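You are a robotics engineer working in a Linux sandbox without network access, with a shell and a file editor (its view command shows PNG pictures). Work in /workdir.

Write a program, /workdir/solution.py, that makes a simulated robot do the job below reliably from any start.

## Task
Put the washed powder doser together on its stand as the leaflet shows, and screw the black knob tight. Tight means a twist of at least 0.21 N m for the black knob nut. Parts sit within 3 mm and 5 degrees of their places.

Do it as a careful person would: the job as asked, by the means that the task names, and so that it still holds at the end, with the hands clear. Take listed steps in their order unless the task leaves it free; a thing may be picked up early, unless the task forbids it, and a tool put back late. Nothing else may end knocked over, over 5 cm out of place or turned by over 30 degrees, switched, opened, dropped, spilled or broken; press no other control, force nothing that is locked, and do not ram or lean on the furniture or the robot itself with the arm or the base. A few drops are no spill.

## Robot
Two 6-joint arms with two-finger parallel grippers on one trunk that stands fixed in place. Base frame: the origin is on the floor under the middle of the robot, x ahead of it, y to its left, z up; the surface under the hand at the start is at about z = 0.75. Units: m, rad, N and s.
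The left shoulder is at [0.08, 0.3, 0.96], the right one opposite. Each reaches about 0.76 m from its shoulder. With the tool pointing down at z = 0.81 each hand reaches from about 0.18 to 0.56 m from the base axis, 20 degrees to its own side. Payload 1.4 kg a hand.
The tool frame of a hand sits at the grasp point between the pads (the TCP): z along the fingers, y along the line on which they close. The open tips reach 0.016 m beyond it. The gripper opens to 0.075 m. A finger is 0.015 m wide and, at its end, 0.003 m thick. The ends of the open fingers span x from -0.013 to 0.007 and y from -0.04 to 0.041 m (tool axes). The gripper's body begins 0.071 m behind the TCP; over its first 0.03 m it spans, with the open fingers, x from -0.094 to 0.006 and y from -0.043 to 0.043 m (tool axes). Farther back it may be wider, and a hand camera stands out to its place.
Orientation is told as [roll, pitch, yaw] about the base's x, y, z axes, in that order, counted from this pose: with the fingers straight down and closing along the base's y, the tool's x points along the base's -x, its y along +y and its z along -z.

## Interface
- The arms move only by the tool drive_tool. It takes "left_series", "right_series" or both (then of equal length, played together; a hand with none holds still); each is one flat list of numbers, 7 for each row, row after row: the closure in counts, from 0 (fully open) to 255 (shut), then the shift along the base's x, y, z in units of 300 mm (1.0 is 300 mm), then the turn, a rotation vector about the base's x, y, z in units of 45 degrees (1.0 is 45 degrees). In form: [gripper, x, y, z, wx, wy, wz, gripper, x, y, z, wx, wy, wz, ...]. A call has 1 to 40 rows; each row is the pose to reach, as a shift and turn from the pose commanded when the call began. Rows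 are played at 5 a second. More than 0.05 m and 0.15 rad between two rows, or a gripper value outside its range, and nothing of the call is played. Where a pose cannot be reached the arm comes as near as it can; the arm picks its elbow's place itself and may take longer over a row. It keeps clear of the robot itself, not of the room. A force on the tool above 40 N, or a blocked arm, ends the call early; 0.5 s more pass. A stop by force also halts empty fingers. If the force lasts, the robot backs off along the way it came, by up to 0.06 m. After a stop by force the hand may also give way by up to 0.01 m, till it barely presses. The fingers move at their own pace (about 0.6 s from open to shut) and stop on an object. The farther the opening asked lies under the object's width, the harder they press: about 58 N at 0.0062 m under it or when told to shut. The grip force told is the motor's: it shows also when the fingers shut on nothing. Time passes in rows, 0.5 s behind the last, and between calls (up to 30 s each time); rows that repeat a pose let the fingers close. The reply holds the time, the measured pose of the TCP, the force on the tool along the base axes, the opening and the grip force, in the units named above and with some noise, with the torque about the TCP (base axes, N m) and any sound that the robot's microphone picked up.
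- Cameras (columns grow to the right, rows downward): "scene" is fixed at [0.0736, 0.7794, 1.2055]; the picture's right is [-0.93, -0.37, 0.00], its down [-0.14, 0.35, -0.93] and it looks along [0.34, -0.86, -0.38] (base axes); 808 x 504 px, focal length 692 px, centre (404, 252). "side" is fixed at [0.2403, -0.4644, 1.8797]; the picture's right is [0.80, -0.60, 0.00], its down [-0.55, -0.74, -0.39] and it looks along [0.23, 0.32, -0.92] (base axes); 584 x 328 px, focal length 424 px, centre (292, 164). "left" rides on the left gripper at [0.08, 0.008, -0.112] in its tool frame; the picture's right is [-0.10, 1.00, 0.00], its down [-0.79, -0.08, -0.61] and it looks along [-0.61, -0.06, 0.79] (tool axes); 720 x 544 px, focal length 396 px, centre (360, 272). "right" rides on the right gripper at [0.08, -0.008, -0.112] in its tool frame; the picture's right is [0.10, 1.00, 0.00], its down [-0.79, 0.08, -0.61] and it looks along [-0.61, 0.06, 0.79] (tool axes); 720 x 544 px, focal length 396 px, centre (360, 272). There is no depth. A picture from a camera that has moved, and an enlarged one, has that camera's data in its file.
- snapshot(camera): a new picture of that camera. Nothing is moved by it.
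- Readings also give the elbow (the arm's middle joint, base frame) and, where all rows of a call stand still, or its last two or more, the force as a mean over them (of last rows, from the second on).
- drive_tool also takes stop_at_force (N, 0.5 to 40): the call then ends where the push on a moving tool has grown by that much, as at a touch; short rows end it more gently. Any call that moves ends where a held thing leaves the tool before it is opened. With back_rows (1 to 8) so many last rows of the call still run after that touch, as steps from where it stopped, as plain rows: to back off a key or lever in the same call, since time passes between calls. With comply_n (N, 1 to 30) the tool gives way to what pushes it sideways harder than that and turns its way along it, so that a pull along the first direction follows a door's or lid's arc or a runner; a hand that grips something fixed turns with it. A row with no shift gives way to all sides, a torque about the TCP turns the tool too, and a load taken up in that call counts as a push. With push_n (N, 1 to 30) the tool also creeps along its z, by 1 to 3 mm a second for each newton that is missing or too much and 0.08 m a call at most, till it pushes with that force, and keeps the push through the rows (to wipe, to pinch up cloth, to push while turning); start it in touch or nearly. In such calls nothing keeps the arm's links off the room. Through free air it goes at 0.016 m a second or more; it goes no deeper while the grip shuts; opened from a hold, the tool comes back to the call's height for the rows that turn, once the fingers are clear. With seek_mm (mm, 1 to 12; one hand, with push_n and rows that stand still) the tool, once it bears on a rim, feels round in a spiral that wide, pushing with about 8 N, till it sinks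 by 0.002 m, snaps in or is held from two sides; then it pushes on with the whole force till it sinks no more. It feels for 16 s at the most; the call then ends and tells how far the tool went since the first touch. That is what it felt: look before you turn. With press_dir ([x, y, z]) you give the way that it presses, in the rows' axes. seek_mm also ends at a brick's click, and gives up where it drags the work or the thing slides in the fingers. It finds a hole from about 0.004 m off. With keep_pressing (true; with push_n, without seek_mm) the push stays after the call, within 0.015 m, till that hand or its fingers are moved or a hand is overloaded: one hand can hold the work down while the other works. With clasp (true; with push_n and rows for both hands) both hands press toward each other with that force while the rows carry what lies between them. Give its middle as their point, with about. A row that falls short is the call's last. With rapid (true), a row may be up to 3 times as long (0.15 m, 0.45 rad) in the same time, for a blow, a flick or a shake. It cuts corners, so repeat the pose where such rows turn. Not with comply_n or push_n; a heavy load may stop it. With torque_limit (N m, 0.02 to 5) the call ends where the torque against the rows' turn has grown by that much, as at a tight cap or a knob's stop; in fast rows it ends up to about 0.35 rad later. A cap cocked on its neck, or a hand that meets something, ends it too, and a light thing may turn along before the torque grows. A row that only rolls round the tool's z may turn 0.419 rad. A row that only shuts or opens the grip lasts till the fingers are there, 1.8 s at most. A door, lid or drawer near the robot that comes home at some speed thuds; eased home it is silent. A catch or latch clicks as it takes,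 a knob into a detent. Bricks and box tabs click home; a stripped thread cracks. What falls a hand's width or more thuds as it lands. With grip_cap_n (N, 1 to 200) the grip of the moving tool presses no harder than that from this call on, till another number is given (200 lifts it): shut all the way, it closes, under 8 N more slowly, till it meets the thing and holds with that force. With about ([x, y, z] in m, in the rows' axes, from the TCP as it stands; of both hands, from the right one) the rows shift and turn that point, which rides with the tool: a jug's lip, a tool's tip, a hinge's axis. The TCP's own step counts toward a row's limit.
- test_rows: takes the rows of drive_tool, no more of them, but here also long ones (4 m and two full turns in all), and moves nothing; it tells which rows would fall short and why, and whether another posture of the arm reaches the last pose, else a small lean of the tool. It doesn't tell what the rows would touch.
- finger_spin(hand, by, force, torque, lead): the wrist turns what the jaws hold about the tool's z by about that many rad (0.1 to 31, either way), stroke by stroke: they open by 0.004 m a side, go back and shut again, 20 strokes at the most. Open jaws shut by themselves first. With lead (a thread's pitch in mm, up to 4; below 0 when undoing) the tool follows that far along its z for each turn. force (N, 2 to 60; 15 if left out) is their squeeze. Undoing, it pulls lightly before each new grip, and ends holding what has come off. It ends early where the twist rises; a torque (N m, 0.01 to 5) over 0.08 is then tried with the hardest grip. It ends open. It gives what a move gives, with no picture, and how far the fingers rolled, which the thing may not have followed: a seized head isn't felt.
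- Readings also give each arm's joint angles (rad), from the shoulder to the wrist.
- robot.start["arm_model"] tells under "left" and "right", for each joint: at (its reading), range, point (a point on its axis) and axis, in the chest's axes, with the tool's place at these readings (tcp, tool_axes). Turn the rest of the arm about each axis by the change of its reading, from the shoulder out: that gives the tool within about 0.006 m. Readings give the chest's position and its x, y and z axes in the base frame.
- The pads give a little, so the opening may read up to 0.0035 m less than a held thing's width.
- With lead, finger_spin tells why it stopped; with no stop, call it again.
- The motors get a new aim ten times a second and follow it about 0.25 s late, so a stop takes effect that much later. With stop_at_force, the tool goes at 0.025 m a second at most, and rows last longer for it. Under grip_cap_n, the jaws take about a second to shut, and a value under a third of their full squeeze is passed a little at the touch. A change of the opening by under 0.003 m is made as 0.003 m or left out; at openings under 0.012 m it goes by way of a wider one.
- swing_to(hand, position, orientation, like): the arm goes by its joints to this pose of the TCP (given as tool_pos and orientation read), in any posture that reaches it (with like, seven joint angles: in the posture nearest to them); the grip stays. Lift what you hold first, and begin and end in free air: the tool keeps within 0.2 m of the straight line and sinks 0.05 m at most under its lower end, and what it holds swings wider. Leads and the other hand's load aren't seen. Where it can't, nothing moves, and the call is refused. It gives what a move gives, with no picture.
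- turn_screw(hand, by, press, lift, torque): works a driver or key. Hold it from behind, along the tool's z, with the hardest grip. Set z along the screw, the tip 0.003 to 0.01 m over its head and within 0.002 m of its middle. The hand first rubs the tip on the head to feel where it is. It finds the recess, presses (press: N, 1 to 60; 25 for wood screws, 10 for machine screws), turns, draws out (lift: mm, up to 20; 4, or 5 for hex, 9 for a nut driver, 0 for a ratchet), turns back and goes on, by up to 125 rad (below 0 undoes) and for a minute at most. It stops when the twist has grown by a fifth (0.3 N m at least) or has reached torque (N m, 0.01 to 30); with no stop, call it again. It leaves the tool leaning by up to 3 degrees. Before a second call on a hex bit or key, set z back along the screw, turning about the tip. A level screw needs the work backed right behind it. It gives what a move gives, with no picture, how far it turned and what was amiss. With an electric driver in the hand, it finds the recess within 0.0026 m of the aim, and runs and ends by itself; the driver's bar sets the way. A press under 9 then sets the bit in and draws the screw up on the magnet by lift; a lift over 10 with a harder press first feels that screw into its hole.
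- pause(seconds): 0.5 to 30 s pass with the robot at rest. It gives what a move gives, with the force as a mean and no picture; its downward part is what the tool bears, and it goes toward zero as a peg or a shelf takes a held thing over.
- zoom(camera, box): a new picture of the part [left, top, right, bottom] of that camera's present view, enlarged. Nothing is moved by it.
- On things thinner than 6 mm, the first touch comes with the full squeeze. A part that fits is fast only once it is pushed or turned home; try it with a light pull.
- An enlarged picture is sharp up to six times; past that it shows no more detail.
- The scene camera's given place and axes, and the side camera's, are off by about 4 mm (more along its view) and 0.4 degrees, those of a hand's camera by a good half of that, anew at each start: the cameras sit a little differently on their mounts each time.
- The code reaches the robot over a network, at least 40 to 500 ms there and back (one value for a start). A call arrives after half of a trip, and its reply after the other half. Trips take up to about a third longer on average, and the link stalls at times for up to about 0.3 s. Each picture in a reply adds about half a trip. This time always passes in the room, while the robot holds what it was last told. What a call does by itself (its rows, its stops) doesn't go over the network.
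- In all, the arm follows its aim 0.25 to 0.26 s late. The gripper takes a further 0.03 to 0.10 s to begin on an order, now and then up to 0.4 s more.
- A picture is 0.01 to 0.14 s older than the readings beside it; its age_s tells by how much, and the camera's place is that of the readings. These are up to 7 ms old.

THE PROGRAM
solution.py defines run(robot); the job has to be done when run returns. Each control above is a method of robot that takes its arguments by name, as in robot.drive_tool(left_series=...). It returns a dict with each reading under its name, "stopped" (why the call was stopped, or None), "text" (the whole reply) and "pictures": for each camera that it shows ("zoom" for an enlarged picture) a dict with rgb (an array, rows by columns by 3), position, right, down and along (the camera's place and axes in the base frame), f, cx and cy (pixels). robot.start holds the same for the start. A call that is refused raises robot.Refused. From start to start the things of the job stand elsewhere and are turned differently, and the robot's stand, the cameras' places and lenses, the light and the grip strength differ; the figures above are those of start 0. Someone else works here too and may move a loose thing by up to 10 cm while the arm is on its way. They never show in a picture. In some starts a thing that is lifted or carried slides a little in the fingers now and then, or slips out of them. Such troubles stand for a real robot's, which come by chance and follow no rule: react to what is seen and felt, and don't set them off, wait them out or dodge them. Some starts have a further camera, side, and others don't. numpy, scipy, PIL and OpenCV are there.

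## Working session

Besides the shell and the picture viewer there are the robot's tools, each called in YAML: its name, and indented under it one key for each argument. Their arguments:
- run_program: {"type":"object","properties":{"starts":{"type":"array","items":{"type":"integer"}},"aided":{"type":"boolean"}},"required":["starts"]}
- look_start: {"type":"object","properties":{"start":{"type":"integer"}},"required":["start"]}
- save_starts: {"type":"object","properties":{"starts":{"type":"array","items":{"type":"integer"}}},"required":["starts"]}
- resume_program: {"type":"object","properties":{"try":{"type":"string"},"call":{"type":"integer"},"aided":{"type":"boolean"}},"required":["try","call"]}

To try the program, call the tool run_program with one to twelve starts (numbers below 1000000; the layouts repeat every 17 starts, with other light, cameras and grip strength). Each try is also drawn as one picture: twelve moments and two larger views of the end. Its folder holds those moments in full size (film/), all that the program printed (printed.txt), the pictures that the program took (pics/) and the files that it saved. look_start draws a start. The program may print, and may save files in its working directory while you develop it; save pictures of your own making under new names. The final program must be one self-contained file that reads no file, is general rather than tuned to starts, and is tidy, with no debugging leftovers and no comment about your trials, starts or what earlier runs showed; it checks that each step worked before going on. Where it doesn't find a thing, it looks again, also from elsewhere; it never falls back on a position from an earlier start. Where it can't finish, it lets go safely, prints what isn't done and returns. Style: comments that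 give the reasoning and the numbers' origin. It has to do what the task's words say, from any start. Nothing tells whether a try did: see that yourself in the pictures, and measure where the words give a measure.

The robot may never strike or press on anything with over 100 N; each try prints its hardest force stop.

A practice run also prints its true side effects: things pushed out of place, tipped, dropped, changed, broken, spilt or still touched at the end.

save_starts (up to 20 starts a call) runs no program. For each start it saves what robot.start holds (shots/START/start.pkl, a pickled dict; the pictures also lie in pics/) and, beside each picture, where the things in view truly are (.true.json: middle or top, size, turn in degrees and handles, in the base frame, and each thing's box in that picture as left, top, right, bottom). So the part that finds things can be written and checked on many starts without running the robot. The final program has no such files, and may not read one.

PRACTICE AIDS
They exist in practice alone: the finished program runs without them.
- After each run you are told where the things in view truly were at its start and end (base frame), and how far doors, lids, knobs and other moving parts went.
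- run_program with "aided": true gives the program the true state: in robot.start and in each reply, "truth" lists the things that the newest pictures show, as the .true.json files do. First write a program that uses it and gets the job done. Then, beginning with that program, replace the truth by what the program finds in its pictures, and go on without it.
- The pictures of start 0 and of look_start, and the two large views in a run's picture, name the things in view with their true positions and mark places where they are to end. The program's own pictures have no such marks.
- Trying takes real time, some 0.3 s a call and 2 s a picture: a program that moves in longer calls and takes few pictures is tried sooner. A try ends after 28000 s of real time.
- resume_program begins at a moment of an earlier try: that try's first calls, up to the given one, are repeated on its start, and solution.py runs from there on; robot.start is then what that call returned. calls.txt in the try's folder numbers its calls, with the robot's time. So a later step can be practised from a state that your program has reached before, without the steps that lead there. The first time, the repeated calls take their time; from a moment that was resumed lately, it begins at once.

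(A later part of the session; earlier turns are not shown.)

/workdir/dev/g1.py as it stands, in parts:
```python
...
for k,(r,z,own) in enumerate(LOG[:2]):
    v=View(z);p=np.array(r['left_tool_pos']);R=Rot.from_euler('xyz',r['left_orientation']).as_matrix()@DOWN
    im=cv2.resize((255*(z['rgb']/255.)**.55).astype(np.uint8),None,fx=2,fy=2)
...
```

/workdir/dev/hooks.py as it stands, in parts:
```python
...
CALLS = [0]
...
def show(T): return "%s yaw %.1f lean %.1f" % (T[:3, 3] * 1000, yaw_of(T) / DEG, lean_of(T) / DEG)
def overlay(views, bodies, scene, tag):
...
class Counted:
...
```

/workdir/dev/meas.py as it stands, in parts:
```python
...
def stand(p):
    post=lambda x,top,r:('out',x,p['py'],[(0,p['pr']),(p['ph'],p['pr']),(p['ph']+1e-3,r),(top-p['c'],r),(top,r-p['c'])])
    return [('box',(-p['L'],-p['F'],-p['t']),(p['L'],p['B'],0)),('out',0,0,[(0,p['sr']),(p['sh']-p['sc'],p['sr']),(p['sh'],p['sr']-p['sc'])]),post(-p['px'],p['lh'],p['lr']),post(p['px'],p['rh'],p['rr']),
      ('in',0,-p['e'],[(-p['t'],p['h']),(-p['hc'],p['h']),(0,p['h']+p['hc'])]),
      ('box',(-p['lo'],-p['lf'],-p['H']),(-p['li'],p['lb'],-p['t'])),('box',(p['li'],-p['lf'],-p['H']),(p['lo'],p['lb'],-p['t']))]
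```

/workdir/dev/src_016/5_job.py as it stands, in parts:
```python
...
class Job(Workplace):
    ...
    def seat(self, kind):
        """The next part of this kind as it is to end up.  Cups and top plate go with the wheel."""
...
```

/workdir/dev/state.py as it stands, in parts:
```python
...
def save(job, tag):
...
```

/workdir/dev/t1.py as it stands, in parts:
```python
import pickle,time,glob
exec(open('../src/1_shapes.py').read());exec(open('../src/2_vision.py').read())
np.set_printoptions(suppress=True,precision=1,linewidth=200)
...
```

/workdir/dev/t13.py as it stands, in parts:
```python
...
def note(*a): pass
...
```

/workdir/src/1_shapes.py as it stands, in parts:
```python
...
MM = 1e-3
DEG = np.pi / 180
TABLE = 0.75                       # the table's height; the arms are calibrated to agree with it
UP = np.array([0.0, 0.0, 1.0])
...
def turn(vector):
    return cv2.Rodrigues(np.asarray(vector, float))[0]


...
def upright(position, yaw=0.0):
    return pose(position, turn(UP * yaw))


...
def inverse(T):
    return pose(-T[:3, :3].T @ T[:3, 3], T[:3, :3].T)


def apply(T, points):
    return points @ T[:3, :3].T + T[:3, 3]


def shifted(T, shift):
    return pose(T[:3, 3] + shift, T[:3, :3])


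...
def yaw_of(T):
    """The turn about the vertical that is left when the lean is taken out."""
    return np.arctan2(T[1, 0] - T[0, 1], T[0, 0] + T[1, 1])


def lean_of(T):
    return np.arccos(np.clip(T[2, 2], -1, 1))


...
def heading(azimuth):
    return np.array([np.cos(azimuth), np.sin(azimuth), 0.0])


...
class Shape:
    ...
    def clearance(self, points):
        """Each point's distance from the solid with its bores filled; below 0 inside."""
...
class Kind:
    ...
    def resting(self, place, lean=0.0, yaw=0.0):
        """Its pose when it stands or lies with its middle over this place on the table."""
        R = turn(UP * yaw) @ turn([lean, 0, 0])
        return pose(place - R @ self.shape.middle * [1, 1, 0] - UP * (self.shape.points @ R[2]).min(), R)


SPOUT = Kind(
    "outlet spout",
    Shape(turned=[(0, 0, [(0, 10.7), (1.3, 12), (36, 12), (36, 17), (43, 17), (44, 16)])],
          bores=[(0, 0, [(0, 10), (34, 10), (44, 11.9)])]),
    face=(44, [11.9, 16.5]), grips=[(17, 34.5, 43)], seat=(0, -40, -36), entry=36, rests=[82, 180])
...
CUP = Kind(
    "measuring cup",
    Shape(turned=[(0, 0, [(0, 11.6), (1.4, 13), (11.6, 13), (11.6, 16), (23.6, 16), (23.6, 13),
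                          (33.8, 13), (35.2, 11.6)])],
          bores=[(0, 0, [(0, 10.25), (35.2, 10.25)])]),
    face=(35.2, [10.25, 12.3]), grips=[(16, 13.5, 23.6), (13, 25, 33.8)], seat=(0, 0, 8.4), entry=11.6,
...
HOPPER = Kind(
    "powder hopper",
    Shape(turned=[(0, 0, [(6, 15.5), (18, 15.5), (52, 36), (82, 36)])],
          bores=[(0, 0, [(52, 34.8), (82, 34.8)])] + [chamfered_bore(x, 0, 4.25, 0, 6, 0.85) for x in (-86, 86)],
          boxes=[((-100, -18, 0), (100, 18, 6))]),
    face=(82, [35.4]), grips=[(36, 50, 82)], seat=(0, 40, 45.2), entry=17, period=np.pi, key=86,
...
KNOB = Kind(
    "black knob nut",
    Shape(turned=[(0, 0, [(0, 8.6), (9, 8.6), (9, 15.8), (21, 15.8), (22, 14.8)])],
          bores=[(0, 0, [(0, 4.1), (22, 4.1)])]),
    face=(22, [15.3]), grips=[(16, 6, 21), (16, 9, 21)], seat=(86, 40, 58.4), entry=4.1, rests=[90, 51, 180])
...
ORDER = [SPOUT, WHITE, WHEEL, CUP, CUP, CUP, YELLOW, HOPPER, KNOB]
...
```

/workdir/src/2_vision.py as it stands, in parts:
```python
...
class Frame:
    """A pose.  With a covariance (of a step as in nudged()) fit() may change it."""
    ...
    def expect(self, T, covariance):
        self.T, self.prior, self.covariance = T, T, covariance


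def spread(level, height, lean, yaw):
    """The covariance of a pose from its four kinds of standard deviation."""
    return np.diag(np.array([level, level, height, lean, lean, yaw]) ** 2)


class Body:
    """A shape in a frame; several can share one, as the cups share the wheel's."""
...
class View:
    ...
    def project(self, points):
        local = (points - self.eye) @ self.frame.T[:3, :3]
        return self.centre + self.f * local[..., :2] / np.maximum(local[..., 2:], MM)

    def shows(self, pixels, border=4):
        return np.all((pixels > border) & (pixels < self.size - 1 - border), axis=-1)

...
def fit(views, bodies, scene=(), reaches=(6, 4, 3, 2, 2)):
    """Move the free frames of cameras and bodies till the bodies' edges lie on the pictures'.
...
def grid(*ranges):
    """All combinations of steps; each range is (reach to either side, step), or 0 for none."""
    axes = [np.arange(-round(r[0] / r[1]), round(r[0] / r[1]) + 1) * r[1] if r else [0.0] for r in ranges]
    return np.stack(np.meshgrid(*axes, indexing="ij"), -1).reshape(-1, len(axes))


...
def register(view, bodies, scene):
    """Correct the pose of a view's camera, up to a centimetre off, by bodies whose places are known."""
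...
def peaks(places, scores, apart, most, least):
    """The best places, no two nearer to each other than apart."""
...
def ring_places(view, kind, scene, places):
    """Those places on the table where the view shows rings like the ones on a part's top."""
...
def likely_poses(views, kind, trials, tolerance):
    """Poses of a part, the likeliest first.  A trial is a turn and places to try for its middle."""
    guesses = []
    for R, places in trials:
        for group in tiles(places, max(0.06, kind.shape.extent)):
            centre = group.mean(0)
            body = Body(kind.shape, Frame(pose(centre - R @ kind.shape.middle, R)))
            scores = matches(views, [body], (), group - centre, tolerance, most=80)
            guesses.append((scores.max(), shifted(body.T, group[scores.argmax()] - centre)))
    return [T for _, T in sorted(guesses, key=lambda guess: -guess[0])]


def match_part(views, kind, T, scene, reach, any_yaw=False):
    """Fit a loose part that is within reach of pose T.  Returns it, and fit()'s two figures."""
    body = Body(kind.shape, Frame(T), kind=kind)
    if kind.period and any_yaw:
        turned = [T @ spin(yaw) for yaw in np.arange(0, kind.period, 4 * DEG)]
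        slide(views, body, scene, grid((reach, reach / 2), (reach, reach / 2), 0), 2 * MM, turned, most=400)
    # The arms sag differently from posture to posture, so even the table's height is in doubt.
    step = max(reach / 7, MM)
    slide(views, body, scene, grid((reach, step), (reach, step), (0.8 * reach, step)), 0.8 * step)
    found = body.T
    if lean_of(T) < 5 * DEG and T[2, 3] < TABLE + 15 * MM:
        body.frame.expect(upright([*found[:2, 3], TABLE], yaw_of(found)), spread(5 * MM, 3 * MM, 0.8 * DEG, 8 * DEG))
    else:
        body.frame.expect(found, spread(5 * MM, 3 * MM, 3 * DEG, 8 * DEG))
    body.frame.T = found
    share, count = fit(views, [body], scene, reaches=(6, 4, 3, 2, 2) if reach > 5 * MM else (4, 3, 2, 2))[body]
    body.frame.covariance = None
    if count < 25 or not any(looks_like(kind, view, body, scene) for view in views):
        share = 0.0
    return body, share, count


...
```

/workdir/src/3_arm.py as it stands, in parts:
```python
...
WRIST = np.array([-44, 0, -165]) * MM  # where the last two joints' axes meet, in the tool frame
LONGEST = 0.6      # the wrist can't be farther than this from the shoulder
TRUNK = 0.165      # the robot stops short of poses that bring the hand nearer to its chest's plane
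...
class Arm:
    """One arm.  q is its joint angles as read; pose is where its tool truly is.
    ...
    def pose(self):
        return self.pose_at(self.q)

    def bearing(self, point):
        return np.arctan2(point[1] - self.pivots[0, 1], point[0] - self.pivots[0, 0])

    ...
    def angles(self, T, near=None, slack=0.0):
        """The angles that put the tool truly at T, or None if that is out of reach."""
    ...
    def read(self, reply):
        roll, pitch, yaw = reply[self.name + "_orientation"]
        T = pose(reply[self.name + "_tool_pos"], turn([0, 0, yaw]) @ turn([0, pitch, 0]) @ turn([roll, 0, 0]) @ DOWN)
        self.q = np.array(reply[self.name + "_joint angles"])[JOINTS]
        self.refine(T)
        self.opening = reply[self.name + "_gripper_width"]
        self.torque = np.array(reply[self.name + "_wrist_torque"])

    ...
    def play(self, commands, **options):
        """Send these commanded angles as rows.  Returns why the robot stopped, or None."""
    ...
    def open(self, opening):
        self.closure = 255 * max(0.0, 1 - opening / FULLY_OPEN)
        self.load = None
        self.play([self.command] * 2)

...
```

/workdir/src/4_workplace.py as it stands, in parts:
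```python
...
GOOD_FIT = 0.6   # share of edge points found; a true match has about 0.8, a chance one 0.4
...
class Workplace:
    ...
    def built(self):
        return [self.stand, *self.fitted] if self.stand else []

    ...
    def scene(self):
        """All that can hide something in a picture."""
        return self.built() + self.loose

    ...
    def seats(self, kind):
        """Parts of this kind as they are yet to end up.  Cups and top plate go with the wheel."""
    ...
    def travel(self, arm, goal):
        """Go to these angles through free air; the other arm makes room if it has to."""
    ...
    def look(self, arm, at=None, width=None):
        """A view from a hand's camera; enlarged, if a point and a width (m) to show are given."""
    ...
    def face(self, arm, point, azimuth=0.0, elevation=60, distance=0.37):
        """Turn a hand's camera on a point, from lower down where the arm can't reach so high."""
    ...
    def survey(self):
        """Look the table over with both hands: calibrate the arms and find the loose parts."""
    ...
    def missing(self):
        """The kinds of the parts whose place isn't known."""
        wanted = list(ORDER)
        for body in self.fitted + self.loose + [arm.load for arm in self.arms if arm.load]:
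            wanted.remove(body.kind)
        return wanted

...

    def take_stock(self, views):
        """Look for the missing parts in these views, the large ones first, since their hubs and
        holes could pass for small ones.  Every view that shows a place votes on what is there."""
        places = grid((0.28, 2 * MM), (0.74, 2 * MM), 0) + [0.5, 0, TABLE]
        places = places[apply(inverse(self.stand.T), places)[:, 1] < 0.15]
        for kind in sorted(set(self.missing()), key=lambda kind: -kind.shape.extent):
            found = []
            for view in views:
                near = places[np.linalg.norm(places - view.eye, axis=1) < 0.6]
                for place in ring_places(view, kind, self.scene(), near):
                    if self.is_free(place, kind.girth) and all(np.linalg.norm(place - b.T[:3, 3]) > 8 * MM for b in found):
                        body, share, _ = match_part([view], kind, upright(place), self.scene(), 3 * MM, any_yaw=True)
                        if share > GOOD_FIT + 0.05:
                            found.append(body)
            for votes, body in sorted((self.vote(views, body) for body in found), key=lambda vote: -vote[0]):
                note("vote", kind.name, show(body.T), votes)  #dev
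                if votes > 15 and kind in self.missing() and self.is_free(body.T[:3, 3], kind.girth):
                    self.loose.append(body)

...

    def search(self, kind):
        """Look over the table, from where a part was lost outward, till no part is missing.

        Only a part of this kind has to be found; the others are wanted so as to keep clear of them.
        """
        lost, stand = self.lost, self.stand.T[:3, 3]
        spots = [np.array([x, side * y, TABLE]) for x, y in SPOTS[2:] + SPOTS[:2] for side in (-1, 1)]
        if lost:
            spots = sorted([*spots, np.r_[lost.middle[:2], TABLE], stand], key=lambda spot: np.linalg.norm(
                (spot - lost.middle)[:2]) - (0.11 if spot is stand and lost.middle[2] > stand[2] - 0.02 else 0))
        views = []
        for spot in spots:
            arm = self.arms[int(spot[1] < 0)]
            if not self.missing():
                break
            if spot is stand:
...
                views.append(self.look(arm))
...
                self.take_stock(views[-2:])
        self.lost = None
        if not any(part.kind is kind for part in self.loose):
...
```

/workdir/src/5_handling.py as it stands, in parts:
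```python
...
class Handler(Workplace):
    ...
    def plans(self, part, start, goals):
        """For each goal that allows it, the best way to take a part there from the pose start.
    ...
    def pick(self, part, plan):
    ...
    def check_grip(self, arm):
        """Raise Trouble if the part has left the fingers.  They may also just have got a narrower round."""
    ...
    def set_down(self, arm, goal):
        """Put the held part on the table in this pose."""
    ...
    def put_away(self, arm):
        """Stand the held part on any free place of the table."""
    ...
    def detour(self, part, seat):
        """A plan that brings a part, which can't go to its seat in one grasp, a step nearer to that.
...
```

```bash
                self.search_stand(lost)
            elif self.face(arm, spot, arm.bearing(spot) / 2):
                views.append(self.look(arm))
                if lost and len(kind.rests) and kind in self.missing():
                    self.search_table(kind, views[-1])
                self.take_stock(views[-2:])
        self.lost = None
        if not any(part.kind is kind for part in self.loose):
            raise Impasse("the %s was not found" % kind.name)
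'''
open(f,'w').write(s)
sub(f,'''> 20 * MM:
                self.travel(arm, q)
                return True''','''> 20 * MM:
                self.travel(arm, q)
                if arm.opening < FULLY_OPEN - 2 * MM:
                    arm.open(FULLY_OPEN)
                return True''')
E
cat > dev/state.py <<'E'
KINDS = {k.name: k for k in ORDER}
def save(job, tag):
    if os.environ.get("OFFLINE"): return
    wheel = next((b for b in job.fitted if b.kind is WHEEL), None)
    B = lambda b: b and (b.kind.name, b.frame.T, b.offset, bool(wheel and b is not wheel and b.frame is wheel.frame))
    D = dict(calls=CALLS[0], stand=job.stand.T, loose=[B(b) for b in job.loose], fitted=[B(b) for b in job.fitted], lost=B(job.lost),
             sight=[(job.arms.index(s[0]), *s[1:]) for s in job.sightings], start={k: v for k, v in job.arms[0].robot.start.items()},
             arms=[{k: (B(v) if k == "load" else v) for k, v in vars(a).items() if k not in ("robot", "lens")} for a in job.arms])
    D["start"] = dict(D["start"], pictures={k: v for k, v in D["start"]["pictures"].items() if k in ("left", "right")})
    pickle.dump(D, open("state_%s.pkl" % tag, "wb"))
    note("CHECKPOINT", tag, "call", CALLS[0])
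def load(robot, path):
    D = pickle.load(open(path, "rb"))
    robot = Counted(robot); robot.start = D["start"]; CALLS[0] = D["calls"]
    job = Job(robot)
    def B(b):
        if not b: return b
        if len(b) == 2: return Body(KINDS[b[0]].shape, Frame(b[1]), kind=KINDS[b[0]])
        return Body(KINDS[b[0]].shape, next(x.frame for x in job.fitted if x.kind is WHEEL) if b[3] else Frame(b[1]), b[2], KINDS[b[0]])
    job.stand = Body(STAND, Frame(D["stand"])); job.backdrop = Body(BACKDROP, job.stand.frame)
    job.loose = [B(b) for b in D["loose"]]; job.lost = B(D.get("lost"))
    for b in D["fitted"]: job.fitted.append(B(b))
    job.sightings = [(job.arms[s[0]], *s[1:]) for s in D["sight"]]
    for a, d in zip(job.arms, D["arms"]):
        vars(a).update(d); a.load = B(a.load)
    return job
E
cat > dev/t15.py <<'E'
exec(open('off.py').read()); exec(open('state.py').read()); exec(open('util.py').read())
import sys
job=load(R,'../runs/016_start10/state_0.pkl'); a=job.arms[0]
rng=np.random.default_rng(0)
print('wrist',max(np.linalg.norm(apply(a.pose_at(q),WRIST)-a.pivots[1]) for q in rng.uniform(a.limits[:,0],a.limits[:,1],(5000,6)) if q[2]>BENT_ELBOW-.05))
for run in sys.argv[1:]:
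  for n,kind in enumerate(ORDER):
    try: job=load(R,f'../runs/{run}/state_{n}.pkl')
    except FileNotFoundError: break
    seat=job.seats(kind)[0]
    for part in job.loose:
        if part.kind is kind:
            t=time.time(); p=next(job.plans(part,part.T,[seat.T]),None)
            print(run,kind.name[-6:], '%.1fs'%(time.time()-t), p and ('%.2f'%p.cost,p.arm.name,p.grip*1000,'tilt %.0f'%(np.arccos(-p.hold[2,2])/DEG),'az %.0f %.0f'%tuple(yaw_of(T@p.hold@pose(R=DOWN))/DEG for T in (part.T,p.goal))))
E
cd dev && python3 t15.py 016_start10 016_start12; grep -h PLAN ../runs/016_start12/log.txt | cut -c1-100
```

```text
wrist 0.6267604232628939
016_start10  spout 3.1s ('3.67', 'right', array([17.0, 34.5, 43.0]), 'tilt 30', 'az 40 8')
016_start10  plate 3.0s ('0.51', 'right', array([12.0, 11.5, 28.0]), 'tilt 35', 'az 27 -6')
016_start10  wheel 3.2s ('0.56', 'right', array([18.0, 13.5, 23.4]), 'tilt 35', 'az 35 24')
016_start10 ng cup 4.0s ('1.18', 'right', array([13.0, 25.0, 33.8]), 'tilt 45', 'az -10 38')
016_start10 ng cup 3.3s ('1.10', 'right', array([13.0, 25.0, 33.8]), 'tilt 25', 'az -60 18')
016_start10 ng cup 3.2s ('1.49', 'right', array([13.0, 25.0, 33.8]), 'tilt 30', 'az -100 18')
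016_start10 ng cup 4.4s ('1.89', 'right', array([13.0, 25.0, 33.8]), 'tilt 45', 'az -10 8')
016_start10 ng cup 3.7s ('2.07', 'right', array([13.0, 25.0, 33.8]), 'tilt 20', 'az -100 -22')
016_start12  spout 2.5s ('3.91', 'left', array([17.0, 34.5, 43.0]), 'tilt 25', 'az -10 -18')
016_start12  plate 2.7s ('0.35', 'left', array([12.0, 11.5, 28.0]), 'tilt 35', 'az 5 -30')
016_start12  wheel 2.8s ('0.48', 'left', array([18.0, 13.5, 23.4]), 'tilt 30', 'az -4 -24')
016_start12 ng cup 3.4s ('0.93', 'left', array([13.0, 25.0, 33.8]), 'tilt 35', 'az -40 -58')
016_start12 ng cup 3.5s ('0.90', 'left', array([13.0, 25.0, 33.8]), 'tilt 35', 'az -40 -58')
016_start12 ng cup 3.1s ('1.11', 'left', array([13.0, 25.0, 33.8]), 'tilt 40', 'az -50 -58')
016_start12 ng cup 3.2s ('0.52', 'left', array([13.0, 25.0, 33.8]), 'tilt 40', 'az -40 -28')
016_start12 ng cup 2.7s ('0.62', 'left', array([13.0, 25.0, 33.8]), 'tilt 40', 'az -50 -28')
016_start12 ng cup 4.9s ('0.30', 'right', array([13.0, 25.0, 33.8]), 'tilt 35', 'az 20 33')
016_start12  plate 2.4s ('0.75', 'right', array([14.0, 14.5, 28.0]), 'tilt 45', 'az 15 30')
016_start12 hopper 1.3s ('1.60', 'right', array([36.0, 50.0, 82.0]), 'tilt 60', 'az -31 54')
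016_start12 ob nut 2.0s ('2.74', 'right', array([16.0,  6.0, 21.0]), 'tilt 50', 'az 60 52')
[28 83s] PLAN outlet spout 3.52 left [17.0 34.5 43.0] 30.00 -13.95 [525.9  47.5 799.0] yaw -14.5 lea
[59 144s] PLAN white wear plate 0.39 left [12.0 11.5 28.0] 35.00 8.82 [565.0  56.1 835.0] yaw -77.6 
[91 212s] PLAN blue cup wheel 0.42 left [18.0 13.5 23.4] 30.00 -3.53 [565.0  56.1 843.0] yaw 42.4 le
[104 234s] PLAN blue cup wheel 0.37 left [18.0 13.5 23.4] 30.00 -5.25 [565.0  56.1 843.0] yaw 42.4 l
[145 326s] PLAN measuring cup 0.81 left [13.0 25.0 33.8] 35.00 -44.16 [577.1  94.2 843.4] yaw -7.5 l
[180 409s] PLAN measuring cup 0.48 left [13.0 25.0 33.8] 40.00 -42.99 [591.8  26.4 843.4] yaw 15.8 l
[206 481s] PLAN measuring cup 0.19 right [13.0 25.0 33.8] 35.00 15.42 [526.0  47.2 843.4] yaw 21.3 l
[236 555s] PLAN yellow top plate 0.73 right [14.0 14.5 28.0] 45.00 12.40 [565.0  56.1 867.0] yaw 42.
[265 617s] PLAN powder hopper 1.84 right [36.0 50.0 82.0] 60.00 -42.76 [604.1  64.7 880.2] yaw 102.4
[293 673s] PLAN black knob nut 2.92 right [16.0  6.0 21.0] 50.00 54.24 [622.5 -19.3 893.4] yaw -12.7
```

```bash
cd /workdir && python3 - <<'E'
def sub(f, a, b, n=1):
    s=open(f).read(); assert s.count(a)>=1, (f,a); assert n==0 or s.count(a)==n, (f,a,s.count(a)); open(f,'w').write(s.replace(a,b))
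sub('src/3_arm.py',"LONGEST = 0.6      #","LONGEST = 0.635    #")
f='src/2_vision.py'
sub(f,'''    """Poses of a part, the likeliest first.  A trial is a turn and places to try for its middle."""''',
'''    """Scores and poses for a part, the best first.  A trial is a turn and places to try for its middle."""''')
sub(f,'''    return [T for _, T in sorted(guesses, key=lambda guess: -guess[0])]
''','''    return sorted(guesses, key=lambda guess: -guess[0])


def lying_trials(kind, places, step):
    """The trials for all the ways in which a part can rest on these places of the table."""
    for lean in (0, *kind.rests):
        for yaw in np.arange(0, 2 * np.pi if 0 < lean < np.pi else kind.period or step, step):
            T = kind.resting(np.zeros(3), lean, yaw)
            yield T[:3, :3], places + apply(T, kind.shape.middle)


def leaning_trials(kind, places, yaw):
    """The trials for a part that has dropped on uneven ground; neighbours' edges are 4 mm apart."""
    step = 4 * MM / kind.girth
    for lean in (*np.arange(0, 36 * DEG, step), *kind.rests):
        for way in np.linspace(0, 2 * np.pi, 1 + int(2 * np.pi * np.sin(lean) / step), endpoint=False):
            yield turn(heading(way) * lean) @ turn(UP * (yaw if lean < 45 * DEG else way)), places
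''')
sub(f,'''    if lean_of(T) < 5 * DEG and T[2, 3] < TABLE + 15 * MM:
        body.frame.expect(upright([*found[:2, 3], TABLE], yaw_of(found)), spread(5 * MM, 3 * MM, 0.8 * DEG, 8 * DEG))
    else:
        body.frame.expect(found, spread(5 * MM, 3 * MM, 3 * DEG, 8 * DEG))
    body.frame.T = found
    share, count = fit(views, [body], scene, reaches=(6, 4, 3, 2, 2) if reach > 5 * MM else (4, 3, 2, 2))[body]
''','''    if lean_of(T) < 5 * DEG and T[2, 3] < TABLE + 15 * MM:
        body.frame.expect(upright([*found[:2, 3], TABLE], yaw_of(found)), spread(5 * MM, 3 * MM, 0.8 * DEG, 8 * DEG))
        reaches = (6, 4, 3, 2, 2) if reach > 5 * MM else (4, 3, 2, 2)
    else:
        body.frame.expect(found, spread(5 * MM, 3 * MM, 4 * DEG, 8 * DEG))
        reaches = (9, 7, 6, 4, 3, 2, 2)
    body.frame.T = found
    share, count = fit(views, [body], scene, reaches)[body]
''')
f='src/4_workplace.py'
sub(f,'''        places = grid((0.28, 2 * MM), (0.74, 2 * MM), 0) + [0.5, 0, TABLE]
        places = places[apply(inverse(self.stand.T), places)[:, 1] < 0.15]
        for kind in sorted(set(self.missing()), key=lambda kind: -kind.shape.extent):
            found = []
            for view in views:
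                near = places[np.linalg.norm(places - view.eye, axis=1) < 0.6]
                for place in ring_places(view, kind, self.scene(), near):
''','''        for kind in sorted(set(self.missing()), key=lambda kind: -kind.shape.extent):
            found = []
            for view in views:
                for place in ring_places(view, kind, self.scene(), self.table_places(view, 2 * MM)):
''')
sub(f,'''    def take_stock(self, views):''','''    def table_places(self, view, step):
        """A grid over the table before the leaflet, as far as this view can make out a part."""
        places = grid((0.32, step), (0.78, step), 0) + [0.48, 0, TABLE]
        places = places[np.linalg.norm(places - view.eye, axis=1) < 0.6]
        return places[apply(inverse(self.stand.T), places)[:, 1] < 0.15]

    def clearances(self, points):
        """Each point's distance from the nearest known thing."""
        return np.min([body.shape.clearance(apply(inverse(body.T), points)) for body in self.scene()], axis=0)

    def take_stock(self, views):''')
sub(f,'''    def search(self, kind):''','''    def adopt(self, views, kind, guesses):
        """Fit a part from each of these guesses and, if one fit is good, count it as found."""
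        fits = [match_part(views, kind, T, self.scene(), 3 * MM, any_yaw=True) for _, T in guesses]
        note("adopt", kind.name, [(round(float(g[0]), 2), round(lean_of(b.T) / DEG), round(float(s), 2), int(n)) for g, (b, s, n) in zip(guesses, fits)])  #dev
        body, share, _ = max(fits, key=lambda fit: fit[2] * (fit[1] - GOOD_FIT), default=(None, 0, 0))
        if body: overlay(views, [body], self.scene(), "adopt")  #dev
        if share > GOOD_FIT + 0.05:
            note("FOUND", kind.name, show(body.T), body.middle * 1000, share)  #dev
            self.loose.append(body)
        return share > GOOD_FIT + 0.05

    def search_table(self, kind, view):
        """Look for a part that may have toppled; an enlarged picture tells its poses apart."""
        step = kind.shape.extent / 10
        places = self.table_places(view, step)
        places = places[view.shows(view.project(places))]
        places = places[self.clearances(places + UP * 10 * MM) > 10 * MM]
        guesses = likely_poses([view], kind, lying_trials(kind, places, 12 * DEG), step / 2)
        middles = np.array([apply(T, kind.shape.middle) for _, T in guesses])
        for k in peaks(middles, np.array([score for score, _ in guesses]), kind.shape.extent, 3, 0.25):
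            note("candidate", middles[k] * 1000, guesses[k][0])  #dev
            close = self.look(view.arm, middles[k], 0.16 + 3 * kind.shape.extent)
            places = grid((4 * step, step / 2), (4 * step, step / 2), 0) + [*middles[k][:2], TABLE]
            if self.adopt([close], kind, likely_poses([close], kind, lying_trials(kind, places, 5 * DEG), step / 3)[:8]):
                return

    def search_stand(self, lost):
        """Look with both cameras for a part that has dropped at its seat or anywhere on the stand."""
        kind, middle, views = lost.kind, apply(self.stand.T, [0, 0, 0.025]), []
        for arm in self.arms:
            if self.face(arm, middle, arm.bearing(middle), 40, 0.33):
                views.append(self.look(arm, middle, 0.32))
                register(views[-1], self.built(), self.scene())
        over_seat = grid((9 * MM, 3 * MM), (9 * MM, 3 * MM), (kind.entry / 2 + 6 * MM, 3 * MM)) + UP * kind.entry / 2
        over_seat = np.vstack([seat.middle + over_seat for seat in self.seats(kind)])
        over_stand = apply(self.stand.T, grid((0.11, 4 * MM), (0.08, 4 * MM), (0.044, 4 * MM)) + UP * 0.054)
        clear = self.clearances(over_stand)
        over_stand = over_stand[(clear < 0.7 * kind.shape.extent) & ((clear > 7 * MM) | (kind.girth > 0.05))]
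        for places in (over_seat, over_stand):
            trials = leaning_trials(kind, places, yaw_of(lost.T))
            if views and self.adopt(views, kind, likely_poses(views, kind, trials, 2 * MM)[:10]):
                return

    def search(self, kind):''')
E
cat > dev/r8.py <<'E'
import traceback, random
DROPS = {}
def inject(job, rng):
    """dev only: let the held part fall at chosen moments, as a slip would"""
    follow = Arm.follow
    def dropping(arm, path, touching=False, **o):
        if arm.load and len(path) > 12 and DROPS.get(arm.load.kind) and not getattr(arm.load, "safe", 0):
            DROPS[arm.load.kind] -= 1
            k = rng.randrange(len(path) // 4, 3 * len(path) // 4)
            arm.play([q + arm.centre for q in path[:k]])
            load = arm.load; arm.closure = 255 * max(0, 1 - (arm.opening + .006) / .075)
            arm.play([q + arm.centre for q in path[k:k + 3]]); arm.play([arm.command] * 2)
            arm.closure = 255.; arm.play([arm.command] * 4)
            note("INJECTED DROP", load.kind.name, show(arm.pose @ arm.grasp))
            return "left"
        return follow(arm, path, touching, **o)
    Arm.follow = dropping
def run(robot):
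    global TRUTH
    TRUTH = True
    job = Job(Counted(robot))
    seed = int(abs(robot.start["left_tool_pos"][0]) * 1e4) + int(abs(robot.start["right_tool_pos"][1]) * 1e4)
    DROPS.update({SPOUT: 1, CUP: 1, KNOB: 1, HOPPER: 1})
    inject(job, random.Random(seed))
    try:
        job.survey(); job.search(ORDER[0]); save(job, "0")
        for kind in (SPOUT, CUP, KNOB, HOPPER):
            try:
                part = next(p for p in job.loose if p.kind is kind)
                goal = job.stand.T @ pose(kind.seat + [0, -0.04 * (kind is CUP), 0])
                plan = next(job.plans(part, part.T, [goal]))
                job.pick(part, plan)
                job.travel(plan.arm, plan.arm.angles(shifted(plan.goal @ plan.hold, UP * (kind.entry + .022)), slack=.03))
                job.check_grip(plan.arm)
            except Trouble as t: note("TROUBLE", t)
            for k in range(7):
                try:
                    if any(a.load for a in job.arms): job.put_away(next(a for a in job.arms if a.load))
                    if job.lost:
                        save(job, "lost%d" % CALLS[0]); job.search(kind)
                    part = [p for p in job.loose if p.kind is kind][-1]
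                    if lean_of(part.T) < 10 * DEG and part.T[2, 3] < .78: break
                    save(job, "det%d" % CALLS[0])
                    plan = job.detour(part, Body(kind.shape, Frame(goal)))
                    job.pick(part, plan); job.set_down(plan.arm, plan.goal)
                except Trouble as t: note("TROUBLE", t)
                except Impasse as t: note("IMPASSE", t); break
            job.arms[0].robot.snapshot(camera="scene")
    except Exception:
        note(traceback.format_exc()); print(traceback.format_exc()[-300:])
E
python3 dev/build.py dev/state.py dev/r8.py; cd dev; timeout 550 python3 t13.py /workdir/src 2>&1 | tail -14
```

```text
2145 lines
/013_start1 [3, 4] 9 [0.0 0.0 0.0 3.0 2.0 0.0 0.0 2.0 1.0] 2s 10s 266 MB
/013_start2 [6, 2] 9 [0.0 0.0 0.0 0.0 0.0 0.0 0.0 2.0 5.0] 1s 11s 285 MB
/013_start3 [3, 1] 9 [0.0 0.0 0.0 1.0 0.0 0.0 0.0 0.0 0.0] 1s 11s 290 MB
/013_start4 [2, 4] 9 [1.0 0.0 0.0 0.0 0.0 0.0 0.0 0.0 0.0] 1s 10s 292 MB
/013_start5 [3, 2] 9 [0.0 0.0 0.0 0.0 0.0 0.0 0.0 0.0 0.0] 1s 11s 294 MB
/013_start7 [2, 4] 9 [0.0 0.0 0.0 0.0 0.0 0.0 0.0 0.0 0.0] 1s 9s 296 MB
015_start13 [4, 5] 9 [0.0 0.0 0.0 4.0 0.0 0.0 0.0 1.0 0.0] 1s 10s 298 MB
015_start14 [3, 4] 9 [3.0 0.0 0.0 0.0 0.0 0.0 0.0 0.0 0.0] 1s 11s 299 MB
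015_start15 [4, 2] 9 [1.0 0.0 0.0 0.0 0.0 0.0 0.0 0.0 3.0] 1s 10s 302 MB
015_start19 [5, 1] 9 [0.0 0.0 0.0 0.0 0.0 0.0 0.0 0.0 0.0] 1s 11s 303 MB
/015_start6 [4, 1] 9 [0.0 0.0 0.0 4.0 0.0 0.0 0.0 0.0 3.0] 1s 11s 304 MB
/015_start9 [2, 2] 9 [0.0 0.0 0.0 0.0 1.0 0.0 0.0 0.0 0.0] 2s 10s 305 MB
```

run_program:
  starts: [1,3,6,9]
  aided: true

```text
start 1: the program ran to its end; ended at 267 s after 119 calls; force stops 0; side effects: none; picture: runs/018_start1/film.png
truly, at the start (base frame, m): outlet spout middle [0.398, 0.182, 0.772], turned -79.0 degrees; white wear plate middle [0.569, 0.26, 0.765], turned -42.0 degrees; blue cup wheel middle [0.463, 0.328, 0.762], turned -70.0 degrees; measuring cup middle [0.497, -0.049, 0.768], turned -50.0 degrees; measuring cup middle [0.464, -0.157, 0.768], turned -103.0 degrees; measuring cup middle [0.532, -0.273, 0.768], turned -97.0 degrees; yellow top plate middle [0.666, -0.176, 0.764], turned -97.0 degrees; powder hopper middle [0.668, -0.37, 0.791], turned 27.0 degrees; black knob nut middle [0.505, 0.065, 0.761], turned 130.0 degrees; berry powder tub middle [0.68, 0.42, 0.806], turned -80.0 degrees; orange powder tub middle [0.709, 0.299, 0.806], turned -92.0 degrees; leaflet middle [0.834, -0.232, 0.899], turned -77.0 degrees
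truly, at the end (base frame, m): outlet spout middle [0.415, 0.003, 0.765], turned 55.0 degrees; white wear plate middle [0.569, 0.26, 0.765], turned -42.0 degrees; blue cup wheel middle [0.463, 0.328, 0.762], turned -70.0 degrees; measuring cup middle [0.343, 0.169, 0.766], turned 154.0 degrees; measuring cup middle [0.464, -0.157, 0.768], turned -103.0 degrees; measuring cup middle [0.532, -0.273, 0.768], turned -97.0 degrees; yellow top plate middle [0.666, -0.176, 0.764], turned -97.0 degrees; powder hopper middle [0.668, -0.37, 0.791], turned 27.0 degrees; black knob nut middle [0.505, 0.065, 0.761], turned 130.0 degrees; berry powder tub middle [0.68, 0.42, 0.806], turned -80.0 degrees; leaflet middle [0.834, -0.232, 0.899], turned -77.0 degrees; orange powder tub middle [0.709, 0.299, 0.806], turned -92.0 degrees
                                       ~~~~~~~~~~^^^^^^
  File "solution.py", line 1090, in seats
    seats = [Body(kind.shape, wheel.frame, pose(np.r_[hole, 0] * MM + kind.seat - WHEEL.seat), kind)
                              ^^^^^^^^^^^
AttributeError: 'NoneType' object has no attribute 'frame'

start 3: the program ran to its end; ended at 640 s after 280 calls; force stops 0; side effects: none; picture: runs/018_start3/film.png
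truly, at the start (base frame, m): outlet spout middle [0.392, 0.041, 0.772], turned -93.0 degrees; white wear plate middle [0.611, 0.125, 0.765], turned -57.0 degrees; blue cup wheel middle [0.466, 0.24, 0.762], turned -76.0 degrees; measuring cup middle [0.459, -0.13, 0.768], turned -62.0 degrees; measuring cup middle [0.43, -0.292, 0.768], turned -101.0 degrees; measuring cup middle [0.457, -0.387, 0.768], turned -108.0 degrees; yellow top plate middle [0.578, -0.323, 0.764], turned -118.0 degrees; powder hopper middle [0.516, -0.479, 0.791], turned 5.0 degrees; black knob nut middle [0.473, -0.004, 0.761], turned 63.0 degrees; leaflet middle [0.738, -0.419, 0.899], turned -92.0 degrees; berry powder tub middle [0.759, 0.25, 0.806], turned -95.0 degrees; orange powder tub middle [0.756, 0.125, 0.806], turned -107.0 degrees
truly, at the end (base frame, m): outlet spout middle [0.408, 0.004, 0.772], turned -25.0 degrees; white wear plate middle [0.611, 0.125, 0.765], turned -57.0 degrees; blue cup wheel middle [0.466, 0.24, 0.762], turned -76.0 degrees; measuring cup middle [0.467, -0.068, 0.768], turned -63.0 degrees; measuring cup middle [0.382, -0.292, 0.768], turned -102.0 degrees; measuring cup middle [0.457, -0.387, 0.768], turned -108.0 degrees; yellow top plate middle [0.578, -0.323, 0.764], turned -118.0 degrees; powder hopper middle [0.501, -0.476, 0.791], turned 6.0 degrees; black knob nut middle [0.557, -0.166, 0.846], turned 79.0 degrees; leaflet middle [0.738, -0.419, 0.899], turned -92.0 degrees

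start 6: the program ran to its end; ended at 457 s after 156 calls; force stops 0; side effects: none; picture: runs/018_start6/film.png
truly, at the start (base frame, m): outlet spout middle [0.384, -0.002, 0.772], turned -96.0 degrees; white wear plate middle [0.608, 0.071, 0.765], turned -61.0 degrees; blue cup wheel middle [0.517, 0.182, 0.762], turned -76.0 degrees; measuring cup middle [0.475, -0.163, 0.768], turned -115.0 degrees; measuring cup middle [0.37, -0.254, 0.768], turned -59.0 degrees; measuring cup middle [0.349, -0.394, 0.768], turned -132.0 degrees; yellow top plate middle [0.536, -0.373, 0.764], turned -114.0 degrees; powder hopper middle [0.478, -0.521, 0.791], turned -18.0 degrees; black knob nut middle [0.45, -0.037, 0.761], turned 69.0 degrees; leaflet middle [0.688, -0.449, 0.899], turned -95.0 degrees; berry powder tub middle [0.766, 0.184, 0.806], turned -99.0 degrees; orange powder tub middle [0.752, 0.06, 0.806], turned -111.0 degrees
truly, at the end (base frame, m): outlet spout middle [0.415, -0.16, 0.765], turned 52.0 degrees; white wear plate middle [0.608, 0.071, 0.765], turned -61.0 degrees; blue cup wheel middle [0.517, 0.182, 0.762], turned -76.0 degrees; measuring cup middle [0.476, -0.165, 0.768], turned -114.0 degrees; measuring cup middle [0.406, -0.239, 0.768], turned -61.0 degrees; measuring cup middle [0.349, -0.394, 0.768], turned -132.0 degrees; yellow top plate middle [0.536, -0.372, 0.764], turned -114.0 degrees; powder hopper middle [0.475, -0.466, 0.791], turned -10.0 degrees; black knob nut middle [0.425, 0.014, 0.761], turned -162.0 degrees; leaflet middle [0.688, -0.449, 0.899], turned -95.0 degrees; orange powder tub middle [0.752, 0.06, 0.806], turned -111.0 degrees; berry powder tub middle [0.766, 0.184, 0.806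], turned -99.0 degrees

start 9: the program ran to its end; ended at 593 s after 148 calls; force stops 0; side effects: none; picture: runs/018_start9/film.png
truly, at the start (base frame, m): outlet spout middle [0.406, 0.185, 0.772], turned -55.0 degrees; white wear plate middle [0.563, 0.217, 0.765], turned -47.0 degrees; blue cup wheel middle [0.439, 0.296, 0.762], turned -79.0 degrees; measuring cup middle [0.42, -0.085, 0.768], turned -56.0 degrees; measuring cup middle [0.413, -0.157, 0.768], turned -68.0 degrees; measuring cup middle [0.5, -0.293, 0.768], turned -76.0 degrees; yellow top plate middle [0.6, -0.192, 0.764], turned -97.0 degrees; powder hopper middle [0.542, -0.366, 0.791], turned 11.0 degrees; black knob nut middle [0.375, 0.107, 0.761], turned 78.0 degrees; berry powder tub middle [0.688, 0.366, 0.806], turned -85.0 degrees; orange powder tub middle [0.705, 0.242, 0.806], turned -97.0 degrees; leaflet middle [0.78, -0.298, 0.899], turned -82.0 degrees
truly, at the end (base frame, m): outlet spout middle [0.55, 0.06, 0.85], turned -88.0 degrees; white wear plate middle [0.563, 0.217, 0.765], turned -47.0 degrees; blue cup wheel middle [0.439, 0.296, 0.762], turned -79.0 degrees; measuring cup middle [0.42, -0.085, 0.768], turned -56.0 degrees; measuring cup middle [0.44, -0.132, 0.768], turned -67.0 degrees; measuring cup middle [0.5, -0.293, 0.768], turned -76.0 degrees; yellow top plate middle [0.6, -0.192, 0.764], turned -97.0 degrees; powder hopper middle [0.542, -0.366, 0.791], turned 11.0 degrees; black knob nut middle [0.375, 0.107, 0.761], turned 78.0 degrees; berry powder tub middle [0.688, 0.366, 0.806], turned -85.0 degrees; leaflet middle [0.78, -0.298, 0.899], turned -82.0 degrees; orange powder tub middle [0.705, 0.242, 0.806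], turned -97.0 degrees
                                       ~~~~~~~~~~^^^^^^
  File "solution.py", line 1090, in seats
    seats = [Body(kind.shape, wheel.frame, pose(np.r_[hole, 0] * MM + kind.seat - WHEEL.seat), kind)
                              ^^^^^^^^^^^
AttributeError: 'NoneType' object has no attribute 'frame'
```

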